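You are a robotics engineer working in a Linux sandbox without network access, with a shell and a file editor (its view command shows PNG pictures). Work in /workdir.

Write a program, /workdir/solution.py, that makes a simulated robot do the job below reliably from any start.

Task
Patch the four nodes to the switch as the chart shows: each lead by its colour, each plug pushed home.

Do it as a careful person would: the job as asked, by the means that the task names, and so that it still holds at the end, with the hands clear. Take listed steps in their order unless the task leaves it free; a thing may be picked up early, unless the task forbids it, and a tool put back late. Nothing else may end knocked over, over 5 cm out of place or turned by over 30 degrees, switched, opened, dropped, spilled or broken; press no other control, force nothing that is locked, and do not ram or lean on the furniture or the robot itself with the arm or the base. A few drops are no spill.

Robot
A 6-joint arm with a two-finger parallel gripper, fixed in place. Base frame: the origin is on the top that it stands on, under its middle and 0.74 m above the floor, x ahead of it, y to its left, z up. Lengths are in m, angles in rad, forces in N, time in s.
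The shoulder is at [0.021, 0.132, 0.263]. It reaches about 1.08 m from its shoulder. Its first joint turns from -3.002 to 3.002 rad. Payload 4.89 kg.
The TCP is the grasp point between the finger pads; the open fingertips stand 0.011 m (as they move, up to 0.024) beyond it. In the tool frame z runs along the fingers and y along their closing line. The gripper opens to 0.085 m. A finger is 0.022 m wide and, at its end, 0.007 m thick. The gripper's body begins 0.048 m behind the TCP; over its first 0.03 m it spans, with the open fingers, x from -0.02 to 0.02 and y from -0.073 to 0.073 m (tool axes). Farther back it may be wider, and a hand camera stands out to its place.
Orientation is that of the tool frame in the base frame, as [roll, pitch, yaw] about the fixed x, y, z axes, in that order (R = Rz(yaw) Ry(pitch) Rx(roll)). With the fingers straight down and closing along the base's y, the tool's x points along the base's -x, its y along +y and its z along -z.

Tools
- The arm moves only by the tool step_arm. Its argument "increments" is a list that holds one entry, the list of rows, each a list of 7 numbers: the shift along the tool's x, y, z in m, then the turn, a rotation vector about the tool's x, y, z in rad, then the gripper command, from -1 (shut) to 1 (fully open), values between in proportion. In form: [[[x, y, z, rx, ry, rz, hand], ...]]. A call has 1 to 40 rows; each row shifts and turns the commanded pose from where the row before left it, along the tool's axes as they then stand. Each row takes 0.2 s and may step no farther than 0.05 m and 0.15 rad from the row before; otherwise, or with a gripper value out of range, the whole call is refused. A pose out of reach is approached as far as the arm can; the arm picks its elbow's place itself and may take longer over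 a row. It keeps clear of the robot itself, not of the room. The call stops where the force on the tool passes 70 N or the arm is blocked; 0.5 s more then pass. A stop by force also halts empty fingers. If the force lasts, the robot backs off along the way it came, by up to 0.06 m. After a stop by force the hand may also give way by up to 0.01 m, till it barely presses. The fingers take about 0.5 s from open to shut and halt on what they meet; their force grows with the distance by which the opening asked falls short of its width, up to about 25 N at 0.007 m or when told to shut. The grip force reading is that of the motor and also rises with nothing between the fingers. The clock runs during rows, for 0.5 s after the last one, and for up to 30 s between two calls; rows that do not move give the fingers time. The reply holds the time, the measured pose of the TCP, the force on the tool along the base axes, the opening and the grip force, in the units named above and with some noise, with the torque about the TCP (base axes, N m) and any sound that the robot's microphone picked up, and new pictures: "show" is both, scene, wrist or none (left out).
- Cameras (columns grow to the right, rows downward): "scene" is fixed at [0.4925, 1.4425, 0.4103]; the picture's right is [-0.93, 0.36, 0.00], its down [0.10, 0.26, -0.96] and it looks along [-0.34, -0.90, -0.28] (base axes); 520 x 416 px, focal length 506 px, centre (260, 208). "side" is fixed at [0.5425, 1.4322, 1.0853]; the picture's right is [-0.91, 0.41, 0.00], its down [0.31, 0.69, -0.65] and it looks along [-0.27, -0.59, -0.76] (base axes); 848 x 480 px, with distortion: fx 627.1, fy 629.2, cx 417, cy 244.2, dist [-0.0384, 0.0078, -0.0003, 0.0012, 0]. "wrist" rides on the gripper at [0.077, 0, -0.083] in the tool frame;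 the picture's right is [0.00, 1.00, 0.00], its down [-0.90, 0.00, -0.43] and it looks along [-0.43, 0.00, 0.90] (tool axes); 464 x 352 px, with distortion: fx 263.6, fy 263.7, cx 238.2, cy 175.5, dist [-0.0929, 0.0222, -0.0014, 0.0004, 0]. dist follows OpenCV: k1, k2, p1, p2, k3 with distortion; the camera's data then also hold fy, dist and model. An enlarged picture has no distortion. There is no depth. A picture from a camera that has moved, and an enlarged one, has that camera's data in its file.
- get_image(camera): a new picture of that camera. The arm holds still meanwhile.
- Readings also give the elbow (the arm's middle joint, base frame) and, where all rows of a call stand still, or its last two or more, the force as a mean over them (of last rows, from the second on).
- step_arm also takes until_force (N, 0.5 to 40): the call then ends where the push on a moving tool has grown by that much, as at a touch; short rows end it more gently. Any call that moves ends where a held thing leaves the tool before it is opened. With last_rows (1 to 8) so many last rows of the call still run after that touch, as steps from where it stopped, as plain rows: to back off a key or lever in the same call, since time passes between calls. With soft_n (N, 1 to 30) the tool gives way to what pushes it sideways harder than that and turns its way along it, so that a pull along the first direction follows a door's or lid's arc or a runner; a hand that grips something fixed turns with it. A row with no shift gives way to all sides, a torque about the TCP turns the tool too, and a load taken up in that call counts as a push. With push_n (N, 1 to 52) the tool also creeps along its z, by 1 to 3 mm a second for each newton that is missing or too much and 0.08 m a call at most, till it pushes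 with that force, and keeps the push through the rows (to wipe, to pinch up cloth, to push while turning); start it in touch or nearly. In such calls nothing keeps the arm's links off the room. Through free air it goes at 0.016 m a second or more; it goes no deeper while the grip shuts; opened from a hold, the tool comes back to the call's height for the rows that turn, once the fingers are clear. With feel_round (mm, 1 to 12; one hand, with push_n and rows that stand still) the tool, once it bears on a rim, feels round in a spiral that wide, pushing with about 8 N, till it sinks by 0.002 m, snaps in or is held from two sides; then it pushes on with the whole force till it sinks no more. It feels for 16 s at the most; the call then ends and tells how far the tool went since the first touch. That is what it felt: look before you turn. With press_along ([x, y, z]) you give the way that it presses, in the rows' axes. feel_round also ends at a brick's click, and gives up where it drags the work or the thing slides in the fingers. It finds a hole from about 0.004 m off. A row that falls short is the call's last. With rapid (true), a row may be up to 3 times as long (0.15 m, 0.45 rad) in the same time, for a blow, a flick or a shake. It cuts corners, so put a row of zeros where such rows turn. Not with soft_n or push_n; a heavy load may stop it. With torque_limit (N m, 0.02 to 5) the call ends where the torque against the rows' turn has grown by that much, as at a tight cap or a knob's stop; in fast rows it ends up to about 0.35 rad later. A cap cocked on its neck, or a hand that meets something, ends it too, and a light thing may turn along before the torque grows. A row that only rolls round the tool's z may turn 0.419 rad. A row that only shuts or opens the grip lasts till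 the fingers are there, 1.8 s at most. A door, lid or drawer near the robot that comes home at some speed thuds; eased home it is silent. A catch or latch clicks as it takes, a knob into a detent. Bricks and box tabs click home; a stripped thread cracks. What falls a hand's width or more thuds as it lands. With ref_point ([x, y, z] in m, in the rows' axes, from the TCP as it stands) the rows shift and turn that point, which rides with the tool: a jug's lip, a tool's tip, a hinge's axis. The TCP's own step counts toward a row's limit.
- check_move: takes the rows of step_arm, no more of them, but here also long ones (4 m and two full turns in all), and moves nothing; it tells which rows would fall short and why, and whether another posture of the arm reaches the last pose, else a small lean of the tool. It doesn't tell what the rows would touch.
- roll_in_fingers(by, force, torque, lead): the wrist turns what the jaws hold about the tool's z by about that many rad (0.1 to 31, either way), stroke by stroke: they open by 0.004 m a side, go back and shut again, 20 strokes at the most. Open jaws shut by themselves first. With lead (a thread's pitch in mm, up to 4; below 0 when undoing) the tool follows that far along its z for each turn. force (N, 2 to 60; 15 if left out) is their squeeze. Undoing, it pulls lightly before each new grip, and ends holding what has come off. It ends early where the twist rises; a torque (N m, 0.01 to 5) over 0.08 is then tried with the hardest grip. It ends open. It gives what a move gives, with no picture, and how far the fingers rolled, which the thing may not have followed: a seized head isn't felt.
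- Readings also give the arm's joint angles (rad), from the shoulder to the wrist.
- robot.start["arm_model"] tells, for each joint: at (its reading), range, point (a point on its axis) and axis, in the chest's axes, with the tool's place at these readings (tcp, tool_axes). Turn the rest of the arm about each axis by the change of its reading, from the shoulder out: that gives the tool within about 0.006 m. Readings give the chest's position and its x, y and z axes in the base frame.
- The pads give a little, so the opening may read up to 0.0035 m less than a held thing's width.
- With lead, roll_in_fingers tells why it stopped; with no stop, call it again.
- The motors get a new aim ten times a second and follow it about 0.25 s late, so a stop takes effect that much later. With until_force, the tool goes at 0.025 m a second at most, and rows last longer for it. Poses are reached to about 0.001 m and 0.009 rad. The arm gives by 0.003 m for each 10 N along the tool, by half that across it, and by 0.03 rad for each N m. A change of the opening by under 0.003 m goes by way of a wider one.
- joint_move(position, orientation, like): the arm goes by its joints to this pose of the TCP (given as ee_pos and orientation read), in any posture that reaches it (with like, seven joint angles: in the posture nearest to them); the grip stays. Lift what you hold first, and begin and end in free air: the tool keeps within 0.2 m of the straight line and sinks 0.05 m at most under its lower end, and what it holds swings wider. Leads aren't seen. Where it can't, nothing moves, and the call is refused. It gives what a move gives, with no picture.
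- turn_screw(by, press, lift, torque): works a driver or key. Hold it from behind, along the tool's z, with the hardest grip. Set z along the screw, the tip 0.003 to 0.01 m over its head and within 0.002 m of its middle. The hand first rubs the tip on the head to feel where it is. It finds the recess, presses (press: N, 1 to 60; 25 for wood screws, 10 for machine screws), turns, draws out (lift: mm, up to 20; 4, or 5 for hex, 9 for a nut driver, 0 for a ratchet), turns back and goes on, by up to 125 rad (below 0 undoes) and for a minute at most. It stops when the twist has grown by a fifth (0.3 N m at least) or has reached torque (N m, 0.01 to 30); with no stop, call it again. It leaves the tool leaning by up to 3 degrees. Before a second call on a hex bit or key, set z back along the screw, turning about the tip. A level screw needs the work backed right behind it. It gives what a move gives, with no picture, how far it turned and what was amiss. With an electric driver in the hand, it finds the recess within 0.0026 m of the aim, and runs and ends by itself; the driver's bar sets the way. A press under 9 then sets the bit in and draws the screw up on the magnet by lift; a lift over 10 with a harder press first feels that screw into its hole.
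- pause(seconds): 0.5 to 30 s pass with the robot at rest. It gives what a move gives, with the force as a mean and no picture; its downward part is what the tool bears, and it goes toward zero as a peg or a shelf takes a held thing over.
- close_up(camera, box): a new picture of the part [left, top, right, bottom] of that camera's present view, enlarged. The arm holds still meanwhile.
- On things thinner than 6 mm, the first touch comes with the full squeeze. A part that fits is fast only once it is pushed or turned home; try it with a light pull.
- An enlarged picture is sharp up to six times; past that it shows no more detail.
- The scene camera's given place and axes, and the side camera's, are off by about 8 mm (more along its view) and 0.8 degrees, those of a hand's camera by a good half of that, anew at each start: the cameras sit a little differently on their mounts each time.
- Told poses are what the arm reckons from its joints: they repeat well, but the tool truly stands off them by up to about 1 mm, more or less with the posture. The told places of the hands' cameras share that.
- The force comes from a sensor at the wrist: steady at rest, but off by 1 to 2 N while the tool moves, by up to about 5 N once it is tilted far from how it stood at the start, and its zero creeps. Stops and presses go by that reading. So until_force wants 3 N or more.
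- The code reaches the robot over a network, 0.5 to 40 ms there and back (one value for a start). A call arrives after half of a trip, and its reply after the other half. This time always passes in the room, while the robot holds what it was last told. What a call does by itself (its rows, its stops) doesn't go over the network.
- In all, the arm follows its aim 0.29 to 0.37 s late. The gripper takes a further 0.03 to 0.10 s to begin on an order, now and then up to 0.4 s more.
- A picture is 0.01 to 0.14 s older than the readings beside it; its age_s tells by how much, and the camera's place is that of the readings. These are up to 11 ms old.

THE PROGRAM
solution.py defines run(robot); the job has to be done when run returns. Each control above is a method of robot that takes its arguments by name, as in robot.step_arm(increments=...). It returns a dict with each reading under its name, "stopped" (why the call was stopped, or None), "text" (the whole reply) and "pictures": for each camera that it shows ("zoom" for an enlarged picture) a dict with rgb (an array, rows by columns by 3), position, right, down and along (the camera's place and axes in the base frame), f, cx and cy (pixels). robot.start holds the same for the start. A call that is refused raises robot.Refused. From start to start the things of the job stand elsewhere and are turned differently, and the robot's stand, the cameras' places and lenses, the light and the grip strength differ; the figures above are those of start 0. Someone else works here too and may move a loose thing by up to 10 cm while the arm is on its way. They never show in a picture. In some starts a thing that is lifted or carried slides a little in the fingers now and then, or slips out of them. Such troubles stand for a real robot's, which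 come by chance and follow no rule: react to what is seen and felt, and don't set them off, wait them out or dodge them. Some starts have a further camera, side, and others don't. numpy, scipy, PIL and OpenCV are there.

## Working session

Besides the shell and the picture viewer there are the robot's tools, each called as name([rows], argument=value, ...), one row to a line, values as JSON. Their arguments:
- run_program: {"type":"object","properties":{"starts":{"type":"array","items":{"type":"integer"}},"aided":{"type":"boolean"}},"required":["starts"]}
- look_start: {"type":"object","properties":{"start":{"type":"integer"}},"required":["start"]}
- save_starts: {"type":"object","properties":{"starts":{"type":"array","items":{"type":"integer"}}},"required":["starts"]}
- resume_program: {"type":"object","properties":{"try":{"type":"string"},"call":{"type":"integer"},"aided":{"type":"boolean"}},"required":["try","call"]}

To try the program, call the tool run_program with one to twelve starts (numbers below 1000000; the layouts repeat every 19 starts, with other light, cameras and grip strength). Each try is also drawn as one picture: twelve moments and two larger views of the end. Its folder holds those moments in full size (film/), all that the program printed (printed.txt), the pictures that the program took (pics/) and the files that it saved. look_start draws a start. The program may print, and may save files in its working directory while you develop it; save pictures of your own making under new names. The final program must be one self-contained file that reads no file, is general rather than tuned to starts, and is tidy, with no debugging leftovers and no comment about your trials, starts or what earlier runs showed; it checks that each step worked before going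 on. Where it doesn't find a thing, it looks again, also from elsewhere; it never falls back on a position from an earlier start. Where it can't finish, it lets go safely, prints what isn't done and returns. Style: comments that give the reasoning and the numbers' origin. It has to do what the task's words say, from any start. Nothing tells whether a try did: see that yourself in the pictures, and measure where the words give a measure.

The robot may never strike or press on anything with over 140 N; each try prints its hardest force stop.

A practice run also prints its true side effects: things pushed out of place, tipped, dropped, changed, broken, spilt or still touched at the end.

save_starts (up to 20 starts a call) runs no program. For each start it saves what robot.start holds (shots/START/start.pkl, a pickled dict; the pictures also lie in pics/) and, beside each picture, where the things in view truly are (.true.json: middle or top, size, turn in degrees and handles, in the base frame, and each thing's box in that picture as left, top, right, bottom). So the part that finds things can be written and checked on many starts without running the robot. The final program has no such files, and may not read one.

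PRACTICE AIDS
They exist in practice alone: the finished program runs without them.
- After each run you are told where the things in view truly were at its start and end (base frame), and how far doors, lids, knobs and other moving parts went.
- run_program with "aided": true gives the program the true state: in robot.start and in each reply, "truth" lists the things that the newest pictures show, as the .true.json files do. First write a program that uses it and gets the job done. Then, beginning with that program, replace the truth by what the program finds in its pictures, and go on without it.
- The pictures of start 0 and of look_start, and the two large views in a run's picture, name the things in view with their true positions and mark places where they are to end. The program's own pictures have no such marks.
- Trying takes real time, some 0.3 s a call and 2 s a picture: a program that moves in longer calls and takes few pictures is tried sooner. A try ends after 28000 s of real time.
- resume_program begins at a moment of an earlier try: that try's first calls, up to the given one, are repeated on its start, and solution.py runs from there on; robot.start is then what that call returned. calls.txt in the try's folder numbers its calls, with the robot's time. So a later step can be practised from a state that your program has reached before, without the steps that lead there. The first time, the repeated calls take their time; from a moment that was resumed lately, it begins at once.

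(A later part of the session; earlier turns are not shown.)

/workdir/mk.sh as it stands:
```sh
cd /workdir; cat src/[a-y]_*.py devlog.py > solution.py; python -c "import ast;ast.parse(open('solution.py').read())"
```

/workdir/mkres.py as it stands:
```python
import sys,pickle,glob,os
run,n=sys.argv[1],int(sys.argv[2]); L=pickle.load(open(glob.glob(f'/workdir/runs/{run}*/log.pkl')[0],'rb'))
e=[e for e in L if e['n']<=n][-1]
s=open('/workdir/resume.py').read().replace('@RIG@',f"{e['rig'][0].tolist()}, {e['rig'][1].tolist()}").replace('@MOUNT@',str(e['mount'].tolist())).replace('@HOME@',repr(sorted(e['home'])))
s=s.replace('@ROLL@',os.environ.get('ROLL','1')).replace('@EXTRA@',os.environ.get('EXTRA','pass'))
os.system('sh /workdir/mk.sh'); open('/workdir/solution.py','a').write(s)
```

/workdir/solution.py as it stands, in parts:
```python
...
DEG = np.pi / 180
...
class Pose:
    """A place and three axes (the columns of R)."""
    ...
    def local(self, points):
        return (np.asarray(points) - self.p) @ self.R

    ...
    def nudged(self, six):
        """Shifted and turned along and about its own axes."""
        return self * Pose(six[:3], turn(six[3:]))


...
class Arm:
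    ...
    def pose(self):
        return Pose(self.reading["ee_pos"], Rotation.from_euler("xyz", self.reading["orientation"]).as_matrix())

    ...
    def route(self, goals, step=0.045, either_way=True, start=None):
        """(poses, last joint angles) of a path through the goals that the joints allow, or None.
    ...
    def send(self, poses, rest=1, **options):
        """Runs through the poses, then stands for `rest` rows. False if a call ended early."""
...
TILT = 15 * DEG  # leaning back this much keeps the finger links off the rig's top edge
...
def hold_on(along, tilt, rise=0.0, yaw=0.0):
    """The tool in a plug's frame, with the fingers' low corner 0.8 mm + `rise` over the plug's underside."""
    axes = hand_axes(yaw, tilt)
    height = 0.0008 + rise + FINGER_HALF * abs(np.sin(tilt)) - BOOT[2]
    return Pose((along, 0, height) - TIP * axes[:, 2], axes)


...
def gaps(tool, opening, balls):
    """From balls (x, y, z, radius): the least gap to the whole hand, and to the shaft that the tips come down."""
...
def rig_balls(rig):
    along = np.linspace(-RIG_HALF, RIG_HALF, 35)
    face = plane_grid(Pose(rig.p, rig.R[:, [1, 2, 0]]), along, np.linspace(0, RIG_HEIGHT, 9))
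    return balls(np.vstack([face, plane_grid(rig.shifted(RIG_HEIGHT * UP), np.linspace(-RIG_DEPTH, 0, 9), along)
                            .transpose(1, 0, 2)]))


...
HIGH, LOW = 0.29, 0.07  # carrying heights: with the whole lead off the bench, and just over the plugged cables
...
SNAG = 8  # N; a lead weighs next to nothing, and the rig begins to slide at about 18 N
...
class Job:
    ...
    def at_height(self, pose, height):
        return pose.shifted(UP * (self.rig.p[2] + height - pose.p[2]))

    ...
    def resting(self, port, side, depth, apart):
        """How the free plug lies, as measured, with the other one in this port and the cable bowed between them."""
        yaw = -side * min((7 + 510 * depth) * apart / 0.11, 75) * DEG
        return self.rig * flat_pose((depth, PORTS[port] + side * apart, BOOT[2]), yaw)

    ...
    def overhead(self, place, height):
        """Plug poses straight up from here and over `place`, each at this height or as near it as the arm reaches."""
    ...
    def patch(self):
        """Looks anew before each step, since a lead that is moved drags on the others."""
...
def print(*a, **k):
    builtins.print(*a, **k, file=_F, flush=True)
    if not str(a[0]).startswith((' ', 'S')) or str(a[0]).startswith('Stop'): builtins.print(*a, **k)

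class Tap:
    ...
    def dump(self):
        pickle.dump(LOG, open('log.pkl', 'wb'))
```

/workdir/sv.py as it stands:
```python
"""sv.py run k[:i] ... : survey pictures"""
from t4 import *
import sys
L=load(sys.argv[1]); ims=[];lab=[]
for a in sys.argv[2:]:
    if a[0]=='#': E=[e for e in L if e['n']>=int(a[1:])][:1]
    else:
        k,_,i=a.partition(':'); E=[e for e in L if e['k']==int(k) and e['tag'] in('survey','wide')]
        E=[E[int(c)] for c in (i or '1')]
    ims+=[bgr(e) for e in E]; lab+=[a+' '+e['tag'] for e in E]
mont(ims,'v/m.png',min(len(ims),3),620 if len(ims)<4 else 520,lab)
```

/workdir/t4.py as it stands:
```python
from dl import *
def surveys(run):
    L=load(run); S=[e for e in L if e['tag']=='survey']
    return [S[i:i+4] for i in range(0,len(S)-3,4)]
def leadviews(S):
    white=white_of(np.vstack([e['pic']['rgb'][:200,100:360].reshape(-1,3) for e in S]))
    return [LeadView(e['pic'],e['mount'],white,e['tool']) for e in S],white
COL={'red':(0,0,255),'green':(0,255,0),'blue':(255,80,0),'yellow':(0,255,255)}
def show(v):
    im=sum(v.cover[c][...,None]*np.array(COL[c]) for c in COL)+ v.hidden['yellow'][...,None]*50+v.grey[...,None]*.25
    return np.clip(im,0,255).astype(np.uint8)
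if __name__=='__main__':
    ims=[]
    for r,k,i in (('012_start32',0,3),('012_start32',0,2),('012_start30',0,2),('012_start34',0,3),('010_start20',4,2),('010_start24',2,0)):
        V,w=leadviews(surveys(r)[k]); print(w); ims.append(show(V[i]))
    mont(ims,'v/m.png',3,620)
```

View /workdir/runs/018_start105/film.png

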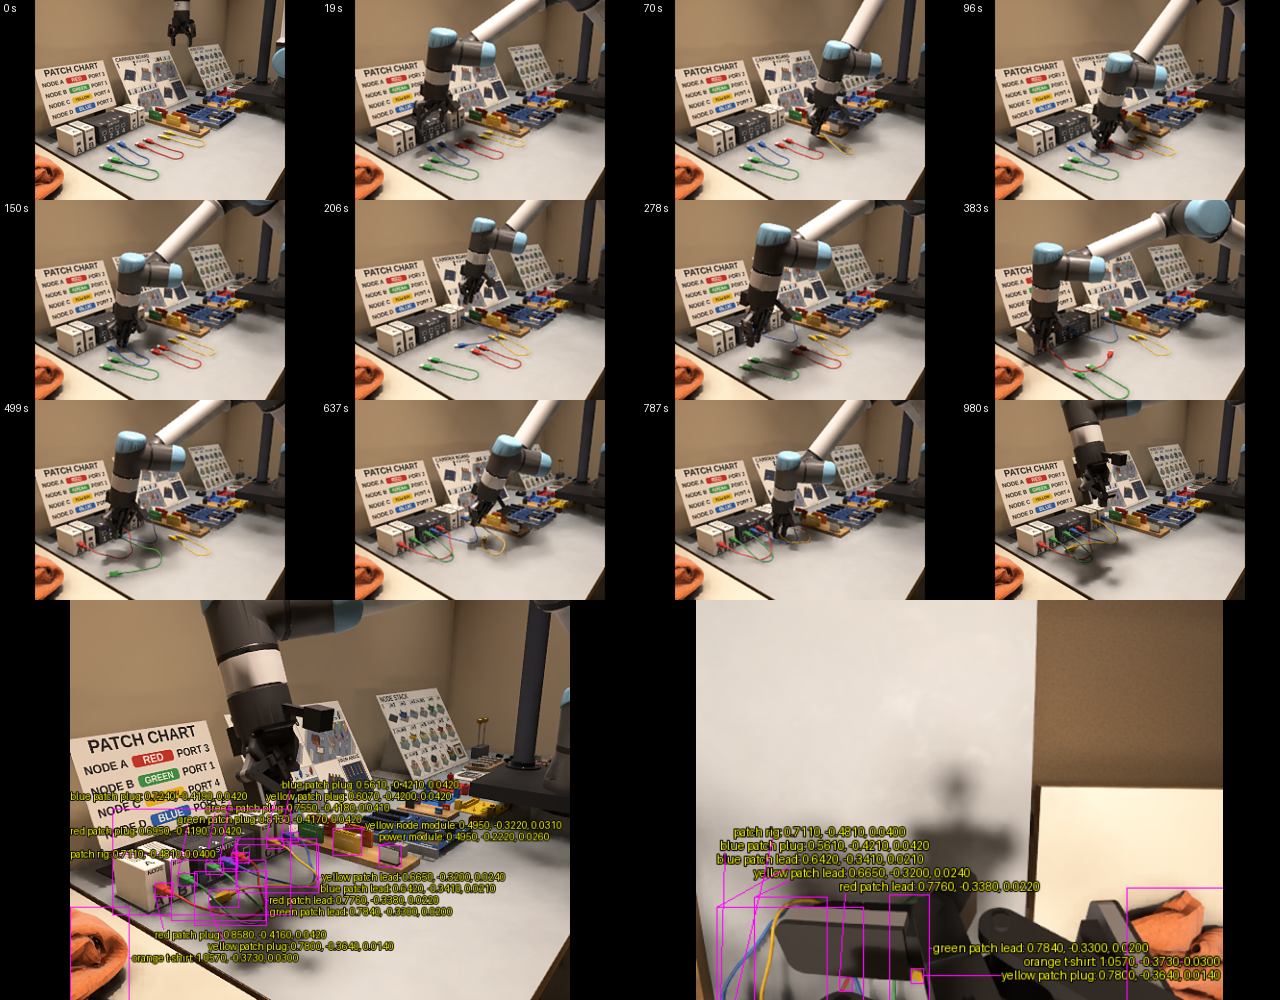

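View /workdir/v/m.png

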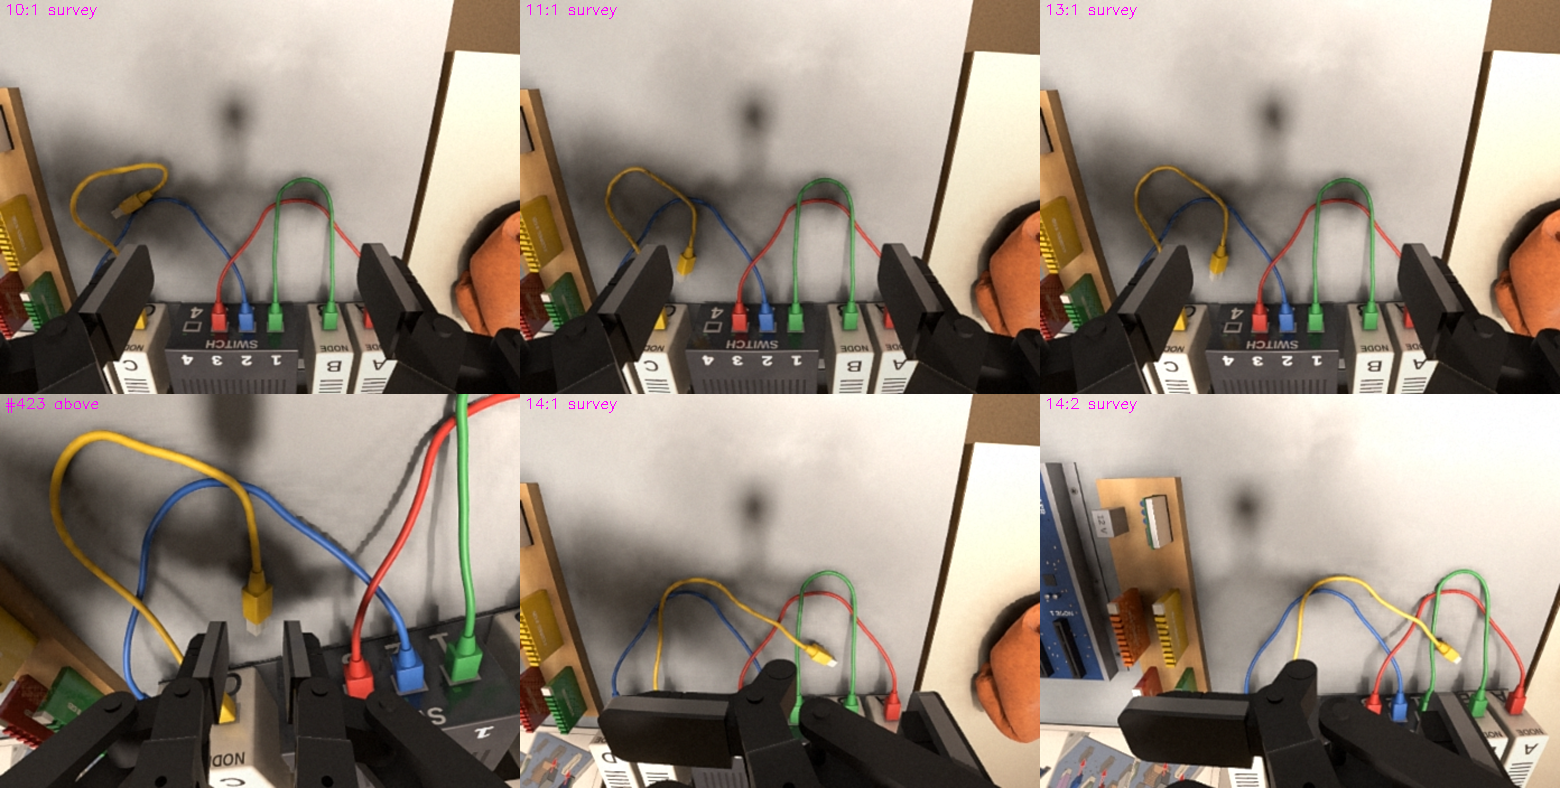

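```bash
cd /workdir; cat > resume.py <<'E'


# ---- development only: picks up the state of a logged run
def run(robot):
    robot = Tap(robot); job = Job(robot); robot.job = job
    job.rig = Pose(@RIG@); job.mount = np.array(@MOUNT@); job.home = set(@HOME@); job.scene = 0
    job.wanted = dict(zip('A3B1C4D2', ['red'] * 2 + ['green'] * 2 + ['yellow'] * 2 + ['blue'] * 2))
    try:
        @EXTRA@
        job.patch()
    except Trouble as t: print('Stopped:', t)
    finally: robot.dump()
    print('home', sorted(job.home))
E
cat > /tmp/x.py <<'E'
arm=job.arm; arm.grip=-1.0; job.hold=hold_on(0.003,TILT)
        print('pose', job.rig.local(arm.pose.p)*1000, arm.opening, arm.joints)
        place=job.resting('C',-1,0.09,0.05); rolled=job.at_height(place,0.028).nudged([0,0,0,55*DEG,0,0])
        poses=arm.route([w*job.hold for w in [*job.overhead(rolled,LOW),rolled]],0.02,False)[0]
        print('n',len(poses))
        for i in range(0,len(poses),2):
            ok=arm.send(poses[i:i+2],rest=0,until_force=SNAG,show='both')
            print('row',i+2,job.rig.local(arm.pose.p)*1000,'open %.4f'%arm.opening,arm.force,np.round(arm.joints,2), 'rig gap %.1f'%(1000*gaps(arm.pose,0.02,rig_balls(job.rig))[0]))
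            if not ok: print('T',arm.reading['text']); break
        return
E
EXTRA="$(cat /tmp/x.py)" python mkres.py 018_start105 427; tail -25 solution.py | cut -c1-160; cat runs/018_start113/details.txt | cut -c1-260 | tail -22
```

```text
        if self.troubles >= 7: raise Trouble('too many troubles (dev)')
    def dump(self):
        pickle.dump(LOG, open('log.pkl', 'wb'))


# ---- development only: picks up the state of a logged run
def run(robot):
    robot = Tap(robot); job = Job(robot); robot.job = job
    job.rig = Pose([0.7097937918179151, -0.4310415071293688, 0.00011794818737669302], [[-0.013446078684249723, -0.9999095973976929, 0.0], [0.9999095973976933, -
    job.wanted = dict(zip('A3B1C4D2', ['red'] * 2 + ['green'] * 2 + ['yellow'] * 2 + ['blue'] * 2))
    try:
        arm=job.arm; arm.grip=-1.0; job.hold=hold_on(0.003,TILT)
        print('pose', job.rig.local(arm.pose.p)*1000, arm.opening, arm.joints)
        place=job.resting('C',-1,0.09,0.05); rolled=job.at_height(place,0.028).nudged([0,0,0,55*DEG,0,0])
        poses=arm.route([w*job.hold for w in [*job.overhead(rolled,LOW),rolled]],0.02,False)[0]
        print('n',len(poses))
        for i in range(0,len(poses),2):
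            ok=arm.send(poses[i:i+2],rest=0,until_force=SNAG,show='both')
            print('row',i+2,job.rig.local(arm.pose.p)*1000,'open %.4f'%arm.opening,arm.force,np.round(arm.joints,2), 'rig gap %.1f'%(1000*gaps(arm.pose,0.02,rig
            if not ok: print('T',arm.reading['text']); break
        return
        job.patch()
    except Trouble as t: print('Stopped:', t)
    finally: robot.dump()
    print('home', sorted(job.home))
  above [0.3 0.1 0. ] 1 0 0.024 True  cost 0.0 grip 0.0148 [ 0.  -1.2  0.4]
  rig B3C/ [-0.6  0.1  0.9  0.1]  hover 3 [ 0.5  1.  -0.3] -2.2 0.021 across 0.5
  push 14/-0 10/0 8/2 6/3 4/6 3/8 2/11 2/12 -1/9 True [-0.6 -0.6 -0.3] pull -4.9 0.2
S7 #245 A32D y(169,127,6,-18°) y(187,146,6,3°) g(174,-113,6,12°) g(191,-150,6,1°)
  first yellow C [130.  68.  70.] C:11 C:9 C:8 C:8 C:5 C:7
  above [-4.9 -2.4  0. ] 2 -8 0.338 True  cost 1.6 grip 0.0144 [1.6 0.8 1.1]
  heights [289, 289]  rig 4/ [0.2 0.3 0.4 0.3]  hover C [-4.6  1.3 -0.4] -0.6 0.016 across 1.9
  push 14/-0 11/1 9/4 8/5 6/5 6/6 5/8 4/11 2/10 1/9 True [ 1.1 -0.1  1.1] pull -5.2 0.2
S8 #286 A3C2D y(110,124,6,-68°) g(174,-113,6,12°) g(190,-150,6,1°)
  lay yellow [60. 53.  6.] 14.7 False
  above [ 2.7 -2.2  0. ] 2 5 0.259 True  cost 14.7 grip 0.0128 [0.8 1.6 0.8]
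  roll [60. 53.  6.]
  heights [69, 69]   [294 stop: stopped in row 38: the force on the tool changed by as much as was ask]
the lead was stopped on its way; looking again
   [296 stop: stopped in row 1: the force on the tool changed by as much as was aske]
   [298 time: 557.5 ee_pos: [0.6957, -0.2972, 0.0715] orientation: [2.173, 0.148, -1.475] wrist_force: [-2.0, -2.0, -1.6] moment: [0.14, 0.02, -0.28] gripper_width: 0.0196 grasp_force: 0.1 joint angles: [-0.494, 1.527, 0.0, 0.03, 0.641, 1.97, -2.04] elbow: [0.
  skip 0.06 -0.09 0.19
  skip 0.18 -0.03 0.19
  skip 0.18 0.09 0.19
  skip 0.06 0.04 0.19
Stopped: the bench can't be looked over
Not patched: B, 1, 4
```

resume_program(try="018_start105", call=427, aided=true)

```text
start 105: the program ran to its end; ended at 805 s after 12 calls; force stops 0; side effects: pt yellow plug0 is still touched; picture: runs/019_start105/film.png
truly, at the start (base frame, m): red patch lead middle [0.671, -0.222, 0.003]; red patch plug middle [0.696, -0.313, 0.006], turned -178.0 degrees; red patch plug middle [0.653, -0.314, 0.006], turned -178.0 degrees; green patch lead middle [0.811, -0.213, 0.003]; green patch plug middle [0.857, -0.295, 0.006], turned -164.0 degrees; green patch plug middle [0.816, -0.307, 0.006], turned -164.0 degrees; yellow patch lead middle [0.559, -0.205, 0.003]; yellow patch plug middle [0.595, -0.292, 0.006], turned -171.0 degrees; yellow patch plug middle [0.552, -0.299, 0.006], turned -171.0 degrees; blue patch lead middle [0.763, -0.283, 0.003]; blue patch plug middle [0.773, -0.376, 0.006], turned 173.0 degrees; blue patch plug middle [0.73, -0.371, 0.006], turned 173.0 degrees; carrier board leaflet middle [0.31, -0.591, 0.133], turned 180.0 degrees; card holder middle [0.146, -0.322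, 0.007], turned 180.0 degrees; red node module middle [0.453, -0.417, 0.031], turned 180.0 degrees; orange node module middle [0.453, -0.322, 0.031], turned 180.0 degrees
truly, at the end (base frame, m): red patch lead middle [0.776, -0.338, 0.023]; red patch plug middle [0.858, -0.416, 0.042], turned -177.0 degrees; red patch plug middle [0.695, -0.419, 0.042], turned 178.0 degrees; green patch lead middle [0.782, -0.33, 0.022]; green patch plug middle [0.813, -0.417, 0.042], turned -179.0 degrees; green patch plug middle [0.754, -0.418, 0.042], turned -179.0 degrees; yellow patch lead middle [0.592, -0.308, 0.044]; yellow patch plug middle [0.663, -0.339, 0.033], turned 30.0 degrees; yellow patch plug middle [0.606, -0.42, 0.042], turned -178.0 degrees; blue patch lead middle [0.642, -0.34, 0.021]; blue patch plug middle [0.724, -0.419, 0.042], turned -176.0 degrees; blue patch plug middle [0.561, -0.421, 0.042], turned 178.0 degrees; patch rig middle [0.711, -0.481, 0.04], turned -179.0 degrees; yellow node module middle [0.495, -0.322, 0.031], turned 180.0 degrees; green node module middle [0.495, -0.417, 0.031], turned 180.0 degrees; module holder middle [0.474, -0.325, 0.007], turned 180.0 degrees
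pose [72.2 58.2 26.3] 0.0188 [-0.7  0.8  0.   1.6  2.5  1.8  1.2]
n 24
row 2 [72.5 58.1 58.3] open 0.0188 [-0.5  0.5 -2.2] [-0.7  0.8  0.   1.6  2.5  1.8  1.2] rig gap 38.0
row 4 [72.4 58.2 90.5] open 0.0188 [-0.4  0.2 -2. ] [-0.7  0.7  0.   1.6  2.4  1.8  1.2] rig gap 37.3
row 6 [76.5 56.3 89.5] open 0.0188 [-0.5  0.1 -1.8] [-0.6  0.7  0.   1.5  2.3  1.9  1.1] rig gap 42.2
row 8 [80.1 54.4 88.8] open 0.0124 [-0.4  1.3 -1.7] [-0.6  0.8  0.   1.5  2.2  1.9  1.1] rig gap 48.9
row 10 [84.5 51.8 87.6] open 0.0124 [ 0.5  1.4 -2.7] [-0.6  0.8  0.   1.4  2.   2.   1. ] rig gap 53.9
row 12 [87.6 50.2 86.9] open 0.0124 [ 0.7  0.9 -1.9] [-0.6  0.8  0.   1.3  1.9  2.   1. ] rig gap 56.4
row 14 [92.  47.9 85.6] open 0.0124 [ 0.9  0.7 -2.2] [-0.5  0.9  0.   1.3  1.9  2.1  0.9] rig gap 53.9
row 16 [95.7 45.8 85.2] open 0.0124 [-0.8  1.4 -2.3] [-0.5  0.9  0.   1.2  1.8  2.2  0.9] rig gap 52.1
row 18 [99.5 44.2 83.4] open 0.0124 [ 0.7  1.2 -1.7] [-0.5  1.   0.   1.2  1.7  2.3  0.9] rig gap 54.1
row 20 [103.1  41.6  83.2] open 0.0124 [-0.2  0.3 -2.2] [-0.4  1.   0.   1.2  1.7  2.4  0.8] rig gap 55.7
row 22 [104.9  41.   67.9] open 0.0124 [-0.5  0.7 -1.8] [-0.4  1.   0.   1.2  1.7  2.4  0.8] rig gap 52.9
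row 24 [105.5  41.1  39.7] open 0.0124 [ 0.1  0.5 -2.3] [-0.4  1.1  0.   1.2  1.7  2.4  0.8] rig gap 53.0
```

```bash
cd /workdir; cat > st.py <<'E'
import re,glob,sys
P=dict(zip("AB1234CD", (-149,-103,-45,-15,15,45,103,149)))
W=dict(red='A3',green='B1',yellow='4C',blue='2D')
rows=[]
for f in sorted(sum([glob.glob(f'runs/{a}*/details.txt') for a in sys.argv[1:]],[])):
    t=open(f).read()
    for m in re.finditer(r'first (\w+) (\w) \[([^\]]*)\]',t):
        c,port,l=m[1],m[2],[float(x) for x in m[3].split()]
        before=re.findall(r'S\d+ #\d+.*',t[:m.start()])[-1]
        rest=t[m.end():]; s=re.search(r'S\d+ #\d+.*',rest)
        if not s: continue
        h=re.search(r'heights \[([^\]]*)\]',rest[:s.start()])
        g=re.search(r'grip ([\d.]+)',rest[s.end():]); 
        side=1 if W[c][0]==port else -1
        pl=re.findall(c[0]+r'\(([^)]*)°\)',s[0]); pb=re.findall(c[0]+r'\(([^)]*)°\)',before)
        if len(pl)!=1: rows.append((c,port,f[5:17],'??',pl)); continue
        x,y,z,a=map(int,pl[0].split(','))
        rows.append((c,port,f[5:17],'from',pb,'launch %3.0f %3.0f'%(l[0],side*(l[1]-P[port])),h and h[1],'-> depth %3d apart %4d z %2d yaw %4d'%(x,side*(y-P[port]),z,-side*a),g and g[1]))
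for r in sorted(rows): print(*r)
E
python st.py 015 016 018 | sed "s/'//g" | cut -c1-170
```

```text
blue D 015_start21/ from [75,-62,6,5, 72,-19,6,4] launch  85  70 289, 289 -> depth 126 apart  139 z  6 yaw   67 0.0148
blue D 015_start24/ from [187,-27,6,3, 190,-64,6,-5] launch  85  70 290, 290 -> depth 169 apart  145 z  6 yaw   60 0.0144
blue D 016_start30/ from [70,-79,6,-7, 75,-36,6,-7] launch  70  60 290, 290 -> depth 122 apart  135 z  6 yaw   64 0.0143
blue D 018_start101 from [59,-25,6,2, 60,-68,6,2] launch  70  60 290, 290 -> depth 115 apart  133 z  6 yaw   64 0.0148
blue D 018_start102 from [90,-56,6,-11, 99,-14,6,-12] launch  70  60 288, 288 -> depth 130 apart  133 z  6 yaw   67 0.0143
blue D 018_start103 from [191,-10,6,1, 193,-48,6,-4] launch 100  35 290, 265 -> depth 206 apart  113 z  6 yaw   88 0.0144
blue D 018_start104 from [240,-37,6,4, 238,-71,6,-4] launch 100  35 289, 239 -> depth 229 apart  124 z  6 yaw  104 0.0144
blue D 018_start105 from [59,-22,6,-8, 53,-65,6,-8] launch  70  60 290, 290 -> depth 119 apart  136 z  6 yaw   54 0.0144
blue D 018_start107 from [52,-101,6,-14, 63,-60,6,-15] launch  70  60 290, 290 -> depth 122 apart  136 z  6 yaw   67 0.0148
blue D 018_start108 from [190,-58,6,-0, 189,-18,6,7] launch 100  35 291, 241 -> depth 221 apart  155 z  6 yaw   97 0.0148
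blue D 018_start113 from [59,-87,6,-13, 69,-45,6,-13] launch  70  60 289, 289 -> depth 127 apart  135 z  6 yaw   60 0.0144
blue D 018_start95/ from [61,-14,6,31, 83,-51,6,31] launch 100  60 290, 290 -> depth  86 apart  130 z  6 yaw   53 0.0147
blue D 018_start98/ from [188,-32,6,-1, 190,-74,6,-4] launch 100  35 290, 215 -> depth 212 apart  151 z  6 yaw   99 0.0143
blue D 018_start99/ from [53,-60,6,-4, 56,-17,6,-3] launch  70  60 289, 289 -> depth 110 apart  132 z  6 yaw   59 0.0143
green 1 015_start21/ ?? [176,-163,6,-5, 160,-129,6,8]
green 1 015_start21/ from [176,-163,6,-5, 160,-129,6,8] launch 100  70 289, 289 -> depth 149 apart  144 z  6 yaw   79 0.0148
green 1 015_start24/ from [190,-97,6,4, 191,-140,6,3] launch 115  70 290, 290 -> depth 127 apart  171 z  6 yaw   77 0.0144
green 1 016_start30/ from [144,-141,6,-0, 145,-97,6,-2] launch 100  60 290, 290 -> depth 124 apart  140 z  6 yaw   72 0.0147
green 1 018_start101 from [190,-107,6,6, 188,-143,6,-2] launch 100  35 290, 290 -> depth 174 apart  136 z  6 yaw   91 0.0144
green 1 018_start102 from [178,-122,6,8, 191,-156,6,-9] launch 130  35 288, 288 -> depth 171 apart  126 z  6 yaw   90 0.0149
green 1 018_start105 from [172,-116,6,4, 187,-158,6,-8] launch 100  35 290, 290 -> depth 156 apart  122 z  6 yaw   81 0.0144
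green 1 018_start107 from [191,-67,6,1, 204,-97,6,35] launch 100  35 290, 290 -> depth 157 apart   94 z  6 yaw  103 0.0144
green 1 018_start108 from [145,-150,6,5, 142,-107,6,5] launch 100  35 291, 291 -> depth 141 apart  131 z  6 yaw   77 0.0148
green 1 018_start95/ from [183,-110,6,4, 182,-147,6,-2] launch 100  35 290, 290 -> depth 179 apart  136 z  6 yaw   94 0.0143
green 1 018_start98/ from [189,-115,6,2, 190,-157,6,1] launch 100  35 290, 290 -> depth 171 apart  135 z  6 yaw   90 0.0143
green 1 018_start99/ from [178,-125,6,8, 174,-154,6,-7] launch 100  35 289, 289 -> depth 161 apart  123 z  6 yaw   85 0.0143
green B 018_start103 from [177,-121,6,15, 192,-140,6,-8] launch 130  35 290, 290 -> depth 140 apart  -68 z  6 yaw -118 0.0144
green B 018_start104 from [168,-126,6,18, 184,-143,6,-5] launch 130  35 289, 289 -> depth 148 apart  -50 z  6 yaw -125 0.0125
green B 018_start107 ?? [193,-77,6,15, 185,-63,6,-22]
red A 015_start21/ from [191,38,6,-2, 190,74,6,3] launch  85  70 289, 289 -> depth 150 apart  154 z  6 yaw   76 0.0148
red A 015_start24/ from [54,61,6,6, 59,18,6,7] launch  85  70 290, 290 -> depth 112 apart  140 z  6 yaw   65 0.0144
red A 016_start30/ from [192,52,6,4, 190,18,6,-5] launch 130  60 290, 290 -> depth 173 apart  140 z  6 yaw   89 0.0143
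red A 018_start101 from [190,53,6,1, 192,15,6,-4] launch 130  60 290, 290 -> depth 184 apart  153 z  6 yaw  100 0.0144
red A 018_start102 from [190,65,6,-0, 190,27,6,-4] launch 130  60 288, 288 -> depth 182 apart  158 z  6 yaw   92 0.0143
red A 018_start103 from [49,29,6,-3, 51,73,6,-3] launch  70  60 289, 289 -> depth 113 apart  141 z  6 yaw   51 0.0148
red A 018_start104 from [89,63,6,-12, 81,21,6,-11] launch 100  60 289, 289 -> depth 137 apart  136 z  6 yaw   67 0.0144
red A 018_start105 from [189,43,6,1, 190,6,6,-4] launch 100  35 290, 290 -> depth 184 apart  132 z  6 yaw   87 0.0144
red A 018_start107 from [188,45,6,1, 189,7,6,-4] launch 130  60 290, 290 -> depth 208 apart  150 z  6 yaw   75 0.0144
red A 018_start108 from [56,18,6,3, 53,61,6,3] launch  70  60 291, 291 -> depth 112 apart  133 z  6 yaw   54 0.0144
red A 018_start113 from [188,39,6,-2, 189,-3,6,-4] launch 130  60 289, 289 -> depth 182 apart  155 z  6 yaw   91 0.0148
red A 018_start95/ from [242,37,6,1, 240,82,6,6] launch 130  35 290, 290 -> depth 185 apart  120 z 10 yaw   72 0.0152
red A 018_start98/ from [94,70,6,-3, 93,26,6,-2] launch  70  60 290, 290 -> depth 119 apart  138 z  6 yaw   68 0.0143
red A 018_start99/ from [193,8,6,4, 189,54,6,4] launch 130  60 289, 289 -> depth 181 apart  141 z  6 yaw   83 0.0148
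yellow 4 015_start21/ from [169,152,6,4, 189,109,6,1] launch 115  70 189, 239 -> depth 117 apart  124 z  6 yaw   68 0.0145
yellow 4 015_start24/ from [189,149,6,-2, 189,108,6,-7] launch 115  70 290, 290 -> depth  93 apart  136 z  6 yaw   57 0.0144
yellow 4 016_start30/ ?? [197,93,6,-4, 194,120,6,15]
yellow 4 016_start30/ from [194,119,6,14, 197,92,6,-4] launch 130  35 290, 290 -> depth 157 apart   32 z  6 yaw  -34 0.0143
yellow 4 018_start101 from [190,105,6,3, 171,156,6,-0] launch 100  35 140, 290 -> depth 127 apart  121 z  6 yaw   70 0.0144
yellow 4 018_start102 from [191,109,6,-1, 175,138,6,7] launch 100  35 188, 288 -> depth 125 apart  120 z  6 yaw   69 0.0143
yellow 4 018_start103 from [186,107,6,0, 174,140,6,5] launch 100  35 190, 290 -> depth 129 apart  121 z  6 yaw   71 0.0144
yellow 4 018_start104 from [191,102,6,-7] launch 100  35 None -> depth 189 apart   75 z  6 yaw  -14 0.0032
yellow 4 018_start104 from [192,102,6,-5, 186,123,6,10] launch 100  35 289, 289 -> depth   1 apart   -3 z 44 yaw   -6 0.0026
yellow 4 018_start104 from [43,43,9,3, 77,157,6,-40] launch 100  35 289, 289 -> depth  87 apart   92 z  6 yaw   40 0.0032
yellow 4 018_start107 from [190,96,6,-3, 184,129,6,4] launch 100  35 240, 290 -> depth 136 apart  124 z  6 yaw   74 0.0148
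yellow 4 018_start108 from [230,34,6,37, 182,102,6,5] launch 100  35 241, 291 -> depth 169 apart  132 z  6 yaw  110 0.0144
yellow 4 018_start95/ ?? [175,101,11,28, 285,149,6,-158]
yellow 4 018_start95/ ?? [294,145,6,-173, 283,146,6,-158]
yellow 4 018_start95/ from [285,149,6,-158, 174,103,6,27] launch 100  35 None -> depth 174 apart   57 z  6 yaw  -31 0.0
yellow 4 018_start98/ from [169,142,6,8, 171,102,6,6] launch 100  35 215, 290 -> depth 126 apart  121 z  6 yaw   70 0.0143
yellow 4 018_start99/ from [173,128,6,5, 189,97,6,-0] launch 100  35 164, 289 -> depth 122 apart  115 z  6 yaw   66 0.0143
yellow C 018_start104 from [187,119,6,16] launch 130  35 None -> depth 191 apart    1 z  6 yaw   -7 0.0032
yellow C 018_start105 from [193,152,6,-4, 172,127,6,-18] launch 130  35 290, 290 -> depth 132 apart    3 z  6 yaw  -60 0.0128
yellow C 018_start113 from [169,127,6,-18, 187,146,6,3] launch 130  35 289, 289 -> depth 110 apart  -21 z  6 yaw  -68 0.0128
yellow C 018_start95/ ?? [296,108,6,-177, 298,131,6,152]
```

```bash
cd /workdir; for r in 95 104 107; do echo == $r; grep -v '^  push\|^  rig.*hover\|^  hover' runs/018_start$r/details.txt | sed 's/  rig [^ ]* \[[^]]*\]//; s/hover.*//' | cut -c1-200 | tail -n +14; done
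```

```text
== 95
  above [-0.1 -0.9  0. ] 1 1 0.013 True  cost 0.0 grip 0.0147 [-0.6  0.6  1.3]
S4 #150 2D r(243,37,6,1°) r(240,82,6,6°) y(174,102,6,29°) y(274,147,6,-149°) g(64,-151,6,-1°) g(66,-108,6,-1°)
  lay green [ 190.  -107.5    6. ] 1.2 False
  above [0.1 0.5 0. ] -1 0 0.017 True  cost 0.0 grip 0.0147 [-1.4  0.2  1.8]
  heights [290, 290]S5 #170 2D r(242,37,6,1°) r(240,82,6,6°) y(174,103,6,28°) y(297,104,6,-175°) g(190,-110,6,4°) g(188,-146,6,-1°)
  first red A [ 130. -114.   70.] A:2 A:4 A:0 A:2 A:0 A:0 3:8 3:8 3:8 3:9 3:11 3:14
  above [ 0.2 -0.   0. ] 0 0 0.015 True  cost 0.0 grip 0.0147 [-0.8  0.1  1.9]
  heights [290, 290]  
S6 #209 A2D r(185,-29,10,-72°) y(173,103,6,27°) y(297,105,6,-175°) g(185,-110,6,5°) g(185,-147,6,-2°)
  above [-1.2  0.5 -0.3] -1 11 0.055 False  cost 0.0 grip 0.0152 [-0.7  0.4  0.6]
S7 #250 A32D y(285,149,6,-158°) y(174,103,6,27°) g(184,-110,6,4°) g(182,-148,6,-3°)
  first yellow 4 [100.  80.  70.] 4:5 4:8 4:3 4:7 4:5 4:7
  above [ 1.7 -0.2  0. ] -6 -8 0.236 True  cost 3.3 grip 0.0 [-0.3  0.8 -0.4]
the fingers didn't close on the yellow lead as they should; looking again
S8 #275 A32D y(174,102,6,31°) g(184,-110,6,4°) g(182,-147,6,-3°)
  lay yellow [190.   72.5   6. ] 4.9 True
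   [279 stop: stopped in row 6: the force on the tool changed by as much as was aske]
the fingers met something beside the yellow plug; looking again
S9 #289 A32D y(174,102,6,30°) y(285,149,6,-158°) g(183,-110,6,4°) g(182,-148,6,-2°)
  lay yellow [240.  107.5   6. ] 5.2 False
  above [ 1.5 -0.   0. ] -6 -6 0.216 True  cost 4.6 grip 0.0 [-0.9  1.2 -0.1]
the fingers didn't close on the yellow lead as they should; looking again
S10 #306 A32D y(285,149,6,-159°) y(174,102,6,29°) g(183,-110,6,4°) g(182,-147,6,-2°)
  first green 1 [100. -80.  70.] 1:3 1:1 1:0 1:1 1:0 1:1 B:9 B:7 B:6 B:6 B:4 B:5
  above [-0.7  0.6  0. ] 1 4 0.022 True  cost 0.0 grip 0.0147 [-1.1  0.3  1.2]
  heights [290, 290]  
S11 #348 A312D y(285,149,6,-158°) y(174,102,6,30°) g(179,-181,6,94°)
  lay green [ 60. -95.   6.] 0.9 False
  above [ 1.5 -0.1  0. ] -1 0 0.051 True  cost 0.9 grip 0.0143 [-1.3  0.8  0.9]
  heights [70, 70]S12 #368 A312D y(174,102,6,29°) y(299,104,6,-176°) g(65,-109,6,29°)
  above [-0.2 -0.3  0. ] 0 0 0.061 True  cost 8.5 grip 0.0143 [-1.1  0.5  0.9]
S13 #410 A3B12D y(285,149,6,-159°) y(174,102,6,28°)
  first yellow 4 [100.  80.  70.] 4:6 4:8 4:4 4:8 4:5 4:8
  above [1.5 0.  0. ] -5 -8 0.218 True  cost 4.0 grip 0.0 [-0.4  0.8 -0.3]
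the fingers didn't close on the yellow lead as they should; looking again
S14 #427 A3B12D y(175,101,11,28°) y(285,149,6,-158°)
  first yellow 4 [100.  80.  70.] C:21 C:23 C:18 C:21 C:16 C:19 4:2 4:4 4:-0 4:4 4:1 4:4
  above [ 2.3 -0.1  0. ] -5 -11 0.217 True  cost 0.0 grip 0.0029 [-0.1  0.8 -0.6]
the fingers didn't close on the yellow lead as they should; looking again
S15 #444 A3B12D y(294,145,6,-173°) y(283,146,6,-158°)
  lay yellow [240.  107.5   6. ] 21.8 True
  cost 31.2 grip 0.0024 [-0.3  0.7  2.9]
  heights [240, 190]S16 #464 A3B12D y(291,136,6,155°) y(298,108,6,-178°)
  first yellow C [130.  68.  70.] 4:17 4:20 4:15 4:19 4:16 4:20 C:19 C:21 C:16 C:19 C:14 C:17
  above [-0.7 -0.5  0. ] -1 -3 0.262 True  cost 12.0 grip 0.0 [-0.4  0.9 -0.2]
the fingers didn't close on the yellow lead as they should; looking again
S17 #481 A3B12D y(296,108,6,-177°) y(298,131,6,152°)
  first yellow C [130.  68.  70.] C:23 C:22 C:19 C:21 C:16 C:18
  above [-0.7 -0.5  0. ] -1 -2 0.236 True  cost 13.2 grip 0.0 [-0.7  0.6 -0.1]
the fingers didn't close on the yellow lead as they should; looking again
Stopped: too many troubles (dev)
Not patched: 4, C
== 104
  lay yellow [190.  107.5   6. ] 0.9 False
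  above [-0.8  0.3  0. ] 1 0 0.032 True  cost 0.0 grip 0.0144 [ 1.1 -1.2  1.3]
  heights [289, 189]   [155 stop: stopped in row 4: the force on the tool changed by as much as was aske]
S5 #165 A3 y(188,121,6,16°) y(191,103,6,-7°) g(167,-126,6,18°) g(184,-144,6,-5°) b(240,-37,6,4°) b(238,-71,6,-4°)
  first blue D [100. 114.  70.] D:1 D:3 D:-0 D:1 D:0 D:-0 2:2 2:2 2:2 2:2 2:6 2:7
  above [-1.3  0.7  0. ] 0 5 0.029 True  cost 0.0 grip 0.0144 [ 0.9 -1.4  1.4]
  heights [289, 239]  
   [186 stop: stopped in row 2: it sank and bears again, or is held from two sides; ]
S6 #205 A3D y(191,103,6,-8°) y(188,121,6,16°) g(168,-126,6,18°) g(184,-144,6,-5°) b(229,25,6,104°)
  lay blue [60. 99.  6.] 0.9 False
  above [1.7 0.6 0. ] 0 6 0.053 True  cost 0.9 grip 0.0144 [-0.4 -1.   2.5]
  heights [69, 69]S7 #225 A3D y(186,120,6,16°) y(191,103,6,-7°) g(168,-126,6,18°) g(184,-144,6,-5°) b(58,81,6,29°)
  above [-0.5  0.5  0. ] 1 2 0.028 True  cost 0.0 grip 0.0144 [ 1.2 -1.1  2. ]
  skip 0.1 0.17 0.19
S8 #273 A32D g(168,-126,6,18°) g(184,-143,6,-5°)
  first green B [130. -68.  70.] B:11 B:9 B:9 B:9 B:6 B:7
  above [-0.4  1.   0. ] 0 -1 0.186 True  cost 2.6 grip 0.0147 [ 0.7 -1.   4.3]
  heights [289, 289]  
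   [294 stop: stopped in row 2: it sank and bears again, or is held from two sides; ]
  skip 0.1 0.17 0.19
S9 #319 A3B2D y(188,120,6,15°) g(148,-153,6,125°)
  lay green [ 60. -53.   6.] 0.9 False
  above [ 3.6 -0.7  0. ] 1 7 0.251 True  cost 0.9 grip 0.0125 [ 0.4 -1.1  2.9]
  roll [ 60. -53.   6.]
  heights [69, 69]   [327 stop: stopped in row 40: the force on the tool changed by as much as was ask]
the lead was stopped on its way; looking again
   [329 stop: stopped in row 4: the force on the tool changed by as much as was aske]
  skip 0.1 0.17 0.19
S10 #345 A3B2D y(186,120,6,16°) g(57,-82,17,-36°)
  above [-2.2 -0.3 -1.6] 4 44 0.238 False  cost 14.0 grip 0.016 [0.2 0.4 0.9]
the fingers didn't close on the green lead as they should; looking again
   [354 stop: stopped in row 2: the force on the tool changed by as much as was aske]
  skip 0.1 0.17 0.19
S11 #370 A3B2D y(186,120,6,15°) y(191,103,6,-7°) g(71,-80,16,-60°)
  lay green [ 60. -53.   6.] 0.7 False
  above [-2.3 -0.9 -2. ] 2 36 0.25 False  cost 0.7 grip 0.0147 [0.3 0.5 2. ]
  heights [69, 69]   [380 stop: stopped in row 5: the force on the tool changed by as much as was aske]
  skip 0.1 0.17 0.19
S12 #396 A3B2D y(186,120,6,16°) g(64,-74,15,-42°)
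  above [-2.8 -0.7 -2. ] 1 38 0.248 False  cost 7.7 grip 0.0154 [0.5 0.6 0.8]
   [413 stop: stopped in row 2: it sank and bears again, or is held from two sides; ]
  skip 0.1 0.17 0.19
S13 #440 A3B12D y(187,119,6,16°)
  first yellow C [130.  68.  70.] C:10 C:9 C:6 C:6 C:3 C:4
  above [-0.7  0.9  0. ] -1 1 0.079 True   [446 stop: stopped in row 4: the force on the tool changed by as much as was aske]
the fingers met something beside the yellow plug; looking again
  skip 0.1 0.17 0.19
S14 #462 A3B12D y(191,102,6,-7°)
  first yellow 4 [100.  80.  70.] 4:3 4:5 4:1 4:5 4:1 4:6
  above [-1.1 -0.8  0. ] 4 3 0.058 True   [468 stop: stopped in row 6: the force on the tool changed by as much as was aske]
the fingers met something beside the yellow plug; looking again
  skip 0.1 0.17 0.19
S15 #484 A3B12D y(189,120,6,14°)
  lay yellow [190.  122.5   6. ] -9.4 True
  cost 0.6 grip 0.0032 [0.7 0.8 4. ]
a pose is out of reach; looking again
S16 #499 A3B12D y(192,102,6,-5°) y(186,123,6,10°)
  first yellow 4 [100.  80.  70.] 4:14 4:16 4:11 4:15 4:11 4:16
  above [-0.8 -0.2  0. ] 1 -1 0.216 True  cost 10.2 grip 0.0144 [ 0.8 -0.5  2.8]
  heights [289, 289]  
   [520 stop: stopped in row 2: it sank and bears again, or is held from two sides; ]
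S17 #539 A34B12D y(1,42,44,6°)
  lay yellow [60. 95.  6.] 35.6 True
  cost 31.6 grip 0.0026 [0.7 0.8 1.7]
   [545 stop: stopped in row 2: the force on the tool changed by as much as was aske]
the lead was stopped on its way; looking again
S18 #557 A3B12D y(43,43,9,3°) y(77,157,6,-40°)
  first yellow 4 [100.  80.  70.] 4:4 4:7 4:2 4:7 4:3 4:8
  above [1.5 0.5 0.8] 0 11 0.052 False  cost 0.3 grip 0.0144 [ 1.1 -0.4  2.1]
  heights [289, 289]  
S19 #598 A34B12D y(87,137,6,-40°)
  lay yellow [60. 95.  6.] 7.0 True
  cost 3.0 grip 0.0032 [1.1 0.7 2.1]
  heights [69, 69]S20 #617 A34B12D y(93,135,6,-50°)
  lay yellow [60. 95.  6.] 6.8 True
  cost 2.8 grip 0.0029 [ 0.4 -0.3  4.4]
  heights [69, 69]S21 #636 A34B12D y(94,134,6,-50°)
  lay yellow [60. 95.  6.] 6.7 True
  cost 2.7 grip 0.0029 [ 0.9 -0.7  4.5]
  heights [69, 69]S22 #655 A34B12D y(89,137,6,-48°)
  lay yellow [60. 95.  6.] 6.8 True
  cost 2.8 grip 0.0029 [1.  0.3 2. ]
  heights [69, 69]S23 #674 A34B12D y(86,136,6,-44°)
  lay yellow [60. 95.  6.] 6.7 True
  cost 2.7 grip 0.0029 [1.2 0.3 3.5]
  heights [69, 69]S24 #693 A34B12D y(87,134,6,-44°)
  above [-1.8  0.1  0. ] 0 2 0.032 True  cost 31.3 grip 0.0144 [ 0.8 -0.4  2.6]
S25 #735 A34CB12D 
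All four leads are patched and latched.
== 107
  lay green [ 190.  -152.5    6. ] 0.6 False
  above [-0.7  0.4  0. ] 0 -20 0.158 True  cost 0.0 grip 0.0123 [0.4 0.8 0.9]
  roll [ 190.  -122.5    6. ]
  heights [290, 290]the green plug lay on its side; looking again
S5 #167 2D r(188,45,6,1°) r(189,7,6,-4°) y(190,96,6,-3°) y(184,129,6,4°) g(198,-99,6,-20°) g(193,-114,6,-8°)
  first red A [130. -89.  70.] 3:1 3:1 3:1 3:1 3:6 3:5 A:1 A:3 A:-0 A:1 A:0 A:-0
  above [-0.6 -0.   0. ] 0 4 0.013 True  cost 0.0 grip 0.0148 [1.2 0.3 0.8]
  heights [290, 290]  
   [188 stop: stopped in row 2: it sank and bears again, or is held from two sides; ]
S6 #205 A2D r(208,1,6,-75°) y(190,96,6,-3°) y(184,129,6,4°) g(198,-99,6,-19°) g(194,-113,6,-8°)
  above [-0.3 -0.2  0. ] 0 0 0.013 True  cost 0.0 grip 0.0144 [1.  0.  0.8]
S7 #244 A32D y(190,96,6,-3°) y(184,129,6,4°) g(189,-112,6,-8°) g(191,-100,6,-11°)
  first yellow 4 [100.  80.  70.] 4:3 4:5 4:1 4:5 4:1 4:6 C:10 C:8 C:7 C:7 C:4 C:5
  above [-0.3 -0.1  0. ] 1 1 0.024 True  cost 0.0 grip 0.0144 [0.8 0.3 1.3]
  heights [240, 290]  
S8 #283 A342D y(136,169,6,-74°) g(190,-112,6,-8°) g(192,-100,6,-11°)
  above [-0.3  0.   0. ] 0 0 0.019 True  cost 0.0 grip 0.0148 [0.5 0.7 1.1]
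  skip 0.1 0.17 0.19
S9 #329 A34C2D g(189,-113,6,-9°) g(192,-101,6,-10°)
  lay green [190.  -72.5   6. ] 6.8 True
  cost 2.4 grip 0.0032 [0.1 0.6 0.8]
  heights [290, 290]  skip 0.1 0.17 0.19
S10 #354 A34C2D g(187,-65,6,-25°)
  first green B [130. -68.  70.] B:22 B:22 B:19 B:21 B:16 B:18
  above [ 2.5 -2.5  0. ] 9 1 0.21 True   [360 stop: stopped in row 5: the force on the tool changed by as much as was aske]
the fingers met something beside the green plug; looking again
S11 #370 A34C2D g(193,-77,6,15°) g(185,-63,6,-22°)
  lay green [190.  -67.5   6. ] 22.0 False
  above [ 0.2 -1.7  0. ] -3 19 0.458 Truethe green plug isn't where it was; looking again
S12 #384 A34C2D g(193,-77,6,15°) g(185,-63,6,-21°)
  lay green [190.  -72.5   6. ] 21.4 True
   [388 stop: stopped in row 6: the force on the tool changed by as much as was aske]
the fingers met something beside the green plug; looking again
S13 #398 A34C2D g(192,-86,6,20°) g(183,-64,6,-9°)
  lay green [190.  -67.5   6. ] 15.9 False
  above [-0.7  0.7  0. ] -1 -3 0.02 True  cost 15.9 grip 0.0148 [0.  1.6 0.9]
  heights [290, 290]   [408 stop: stopped in row 5: the force on the tool changed by as much as was aske]
S14 #418 A34C2D g(191,-67,6,1°) g(204,-97,6,35°)
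  first green 1 [100. -80.  70.] 1:9 1:7 1:6 1:7 1:6 1:8 B:13 B:13 B:10 B:12 B:7 B:9
  above [-0.2  0.2  0. ] -1 -3 0.03 True  cost 5.6 grip 0.0144 [0.8 0.1 0.8]
  heights [290, 290]  
S15 #459 A34C12D g(157,-139,6,103°)
  lay green [ 60. -95.   6.] 0.9 False
  above [ 1.3 -0.4  0. ] 0 0 0.078 True  cost 0.9 grip 0.0144 [ 0.2 -0.1  0.5]
  heights [70, 70]S16 #479 A34C12D g(62,-102,6,48°)
  above [-1.9  0.1  0. ] -1 17 0.221 True  cost 0.0 grip 0.0192 [ 0.8 -0.1  0.5]
  roll [ 120. -155.    6.]
  heights [70, 70]the green plug lay on its side; looking again
S17 #497 A34C12D g(124,-146,6,81°)
  above [-0.6  0.7  0. ] 6 -14 0.255 True  cost 2.0 grip 0.0144 [0.7 0.5 0.6]
S18 #538 A34CB12D 
All four leads are patched and latched.
```

```bash
cd /workdir; ls -la --time-style=full-iso runs/018_start110/ | cut -c24-; ls -la --time-style=full-iso runs/018_start110/pics | tail -9 | cut -c24-; ls -la --time-style=full-iso runs/018_start10[78]/details.txt runs/018_start113/details.txt | cut -c24-; cat runs/018_start110/printed.txt | head; nproc; free -g; cat t10.py
```

```text
nt    4096 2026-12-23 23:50:45.480695163 +0000 .
nt    4096 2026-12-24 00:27:32.904336803 +0000 ..
nt    1305 1970-01-01 00:00:00.000000000 +0000 calls.txt
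nt     654 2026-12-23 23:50:24.062037823 +0000 details.txt
nt    4096 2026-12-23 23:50:45.468243697 +0000 film
nt 1475545 1970-01-01 00:00:00.000000000 +0000 film.png
nt    4096 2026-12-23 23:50:30.042839941 +0000 pics
nt       0 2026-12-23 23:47:58.352236649 +0000 printed.txt
nt   78715 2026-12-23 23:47:57.999254881 +0000 solution.py
t 188557 1970-01-01 00:00:00.000000000 +0000 061_zoom.png
t    278 1970-01-01 00:00:00.000000000 +0000 074_wrist.json
t 190382 1970-01-01 00:00:00.000000000 +0000 074_wrist.png
t    277 1970-01-01 00:00:00.000000000 +0000 076_wrist.json
t 200988 1970-01-01 00:00:00.000000000 +0000 076_wrist.png
t    278 1970-01-01 00:00:00.000000000 +0000 078_wrist.json
t 208996 1970-01-01 00:00:00.000000000 +0000 078_wrist.png
t    278 1970-01-01 00:00:00.000000000 +0000 080_wrist.json
t 197246 1970-01-01 00:00:00.000000000 +0000 080_wrist.png
t 5719 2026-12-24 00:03:15.840275347 +0000 runs/018_start107/details.txt
t 4087 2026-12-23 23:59:21.668265470 +0000 runs/018_start108/details.txt
t 4043 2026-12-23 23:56:54.804259275 +0000 runs/018_start113/details.txt
2
               total        used        free      shared  buff/cache   available
Mem:               3           0           3           0           0           3
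Swap:              0           0           0
from t6 import *
L=load(sys.argv[1]); ims=[]
for k in sys.argv[2:]:
    S=[e for e in L if e['k']==int(k) and e['tag']=='survey']
    sc=check(S,k); ims.append(top(sc))
mont(ims,'v/t.png',min(3,len(ims)),620)
```

```bash
cd /workdir; head -14 runs/018_start95/details.txt | cut -c1-220; python sv.py 018_start95 0:2 1:2 2:2 7:2 7:1 7:3
```

```text
S0 #27  r(143,68,6,-11°) r(135,26,6,-11°) y(44,84,6,5°) y(49,41,6,5°) g(64,-151,6,-0°) g(65,-108,6,-1°) b(61,-14,6,31°) b(83,-51,6,31°)
  lay red [240.   82.5   6. ] 3.6 False
  above [-0.5  0.2  0. ] 1 -5 0.007 True  cost 2.6 grip 0.0147 [-0.3  1.1  0.5]
  heights [290, 290]   [37 stop: stopped in row 5: the force on the tool changed by as much as was aske]
S1 #47  r(242,37,6,1°) r(240,82,6,6°) y(45,84,6,5°) y(49,42,6,6°) g(64,-151,6,-0°) g(66,-108,6,-1°) b(61,-14,6,31°) b(83,-51,6,31°)
  lay yellow [190.  107.5   6. ] 2.8 False
  above [ 0.1 -0.3  0. ] 1 0 0.035 True  cost 0.0 grip 0.0143 [-0.9  0.2  1.4]
  heights [290, 215]   [57 stop: stopped in row 4: the force on the tool changed by as much as was aske]
S2 #67  r(242,37,6,1°) r(240,82,6,6°) y(296,152,6,-158°) y(187,94,6,41°) g(64,-151,6,-1°) g(66,-108,6,-1°) b(61,-14,6,31°) b(83,-51,6,31°)
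  first blue D [100.  89.  70.] D:-0 D:-1 D:-0 D:-1 D:1 D:-0 2:1 2:1 2:1 2:1 2:6 2:4
  above [ 0.  -0.6  0. ] 1 1 0.021 True  cost 0.0 grip 0.0143 [-0.8 -0.2  1.3]
  heights [290, 290]  rig 4/D [-1.2 -0.3  0.1 -0.3]  hover D [-1.4 -1.4 -1. ] -3.8 0.068 across 0.0
  push 14/-0 11/-0 9/2 8/4 6/4 5/6 5/7 4/9 3/10 3/12 -1/9 True [-0.6 -0.1 -0.3] pull -5.2 0.3
S3 #109 D r(243,39,6,1°) r(240,83,6,6°) y(173,103,6,28°) y(177,118,6,-6°) g(65,-151,6,-0°) g(67,-107,6,-1°) b(86,19,6,53°)
```

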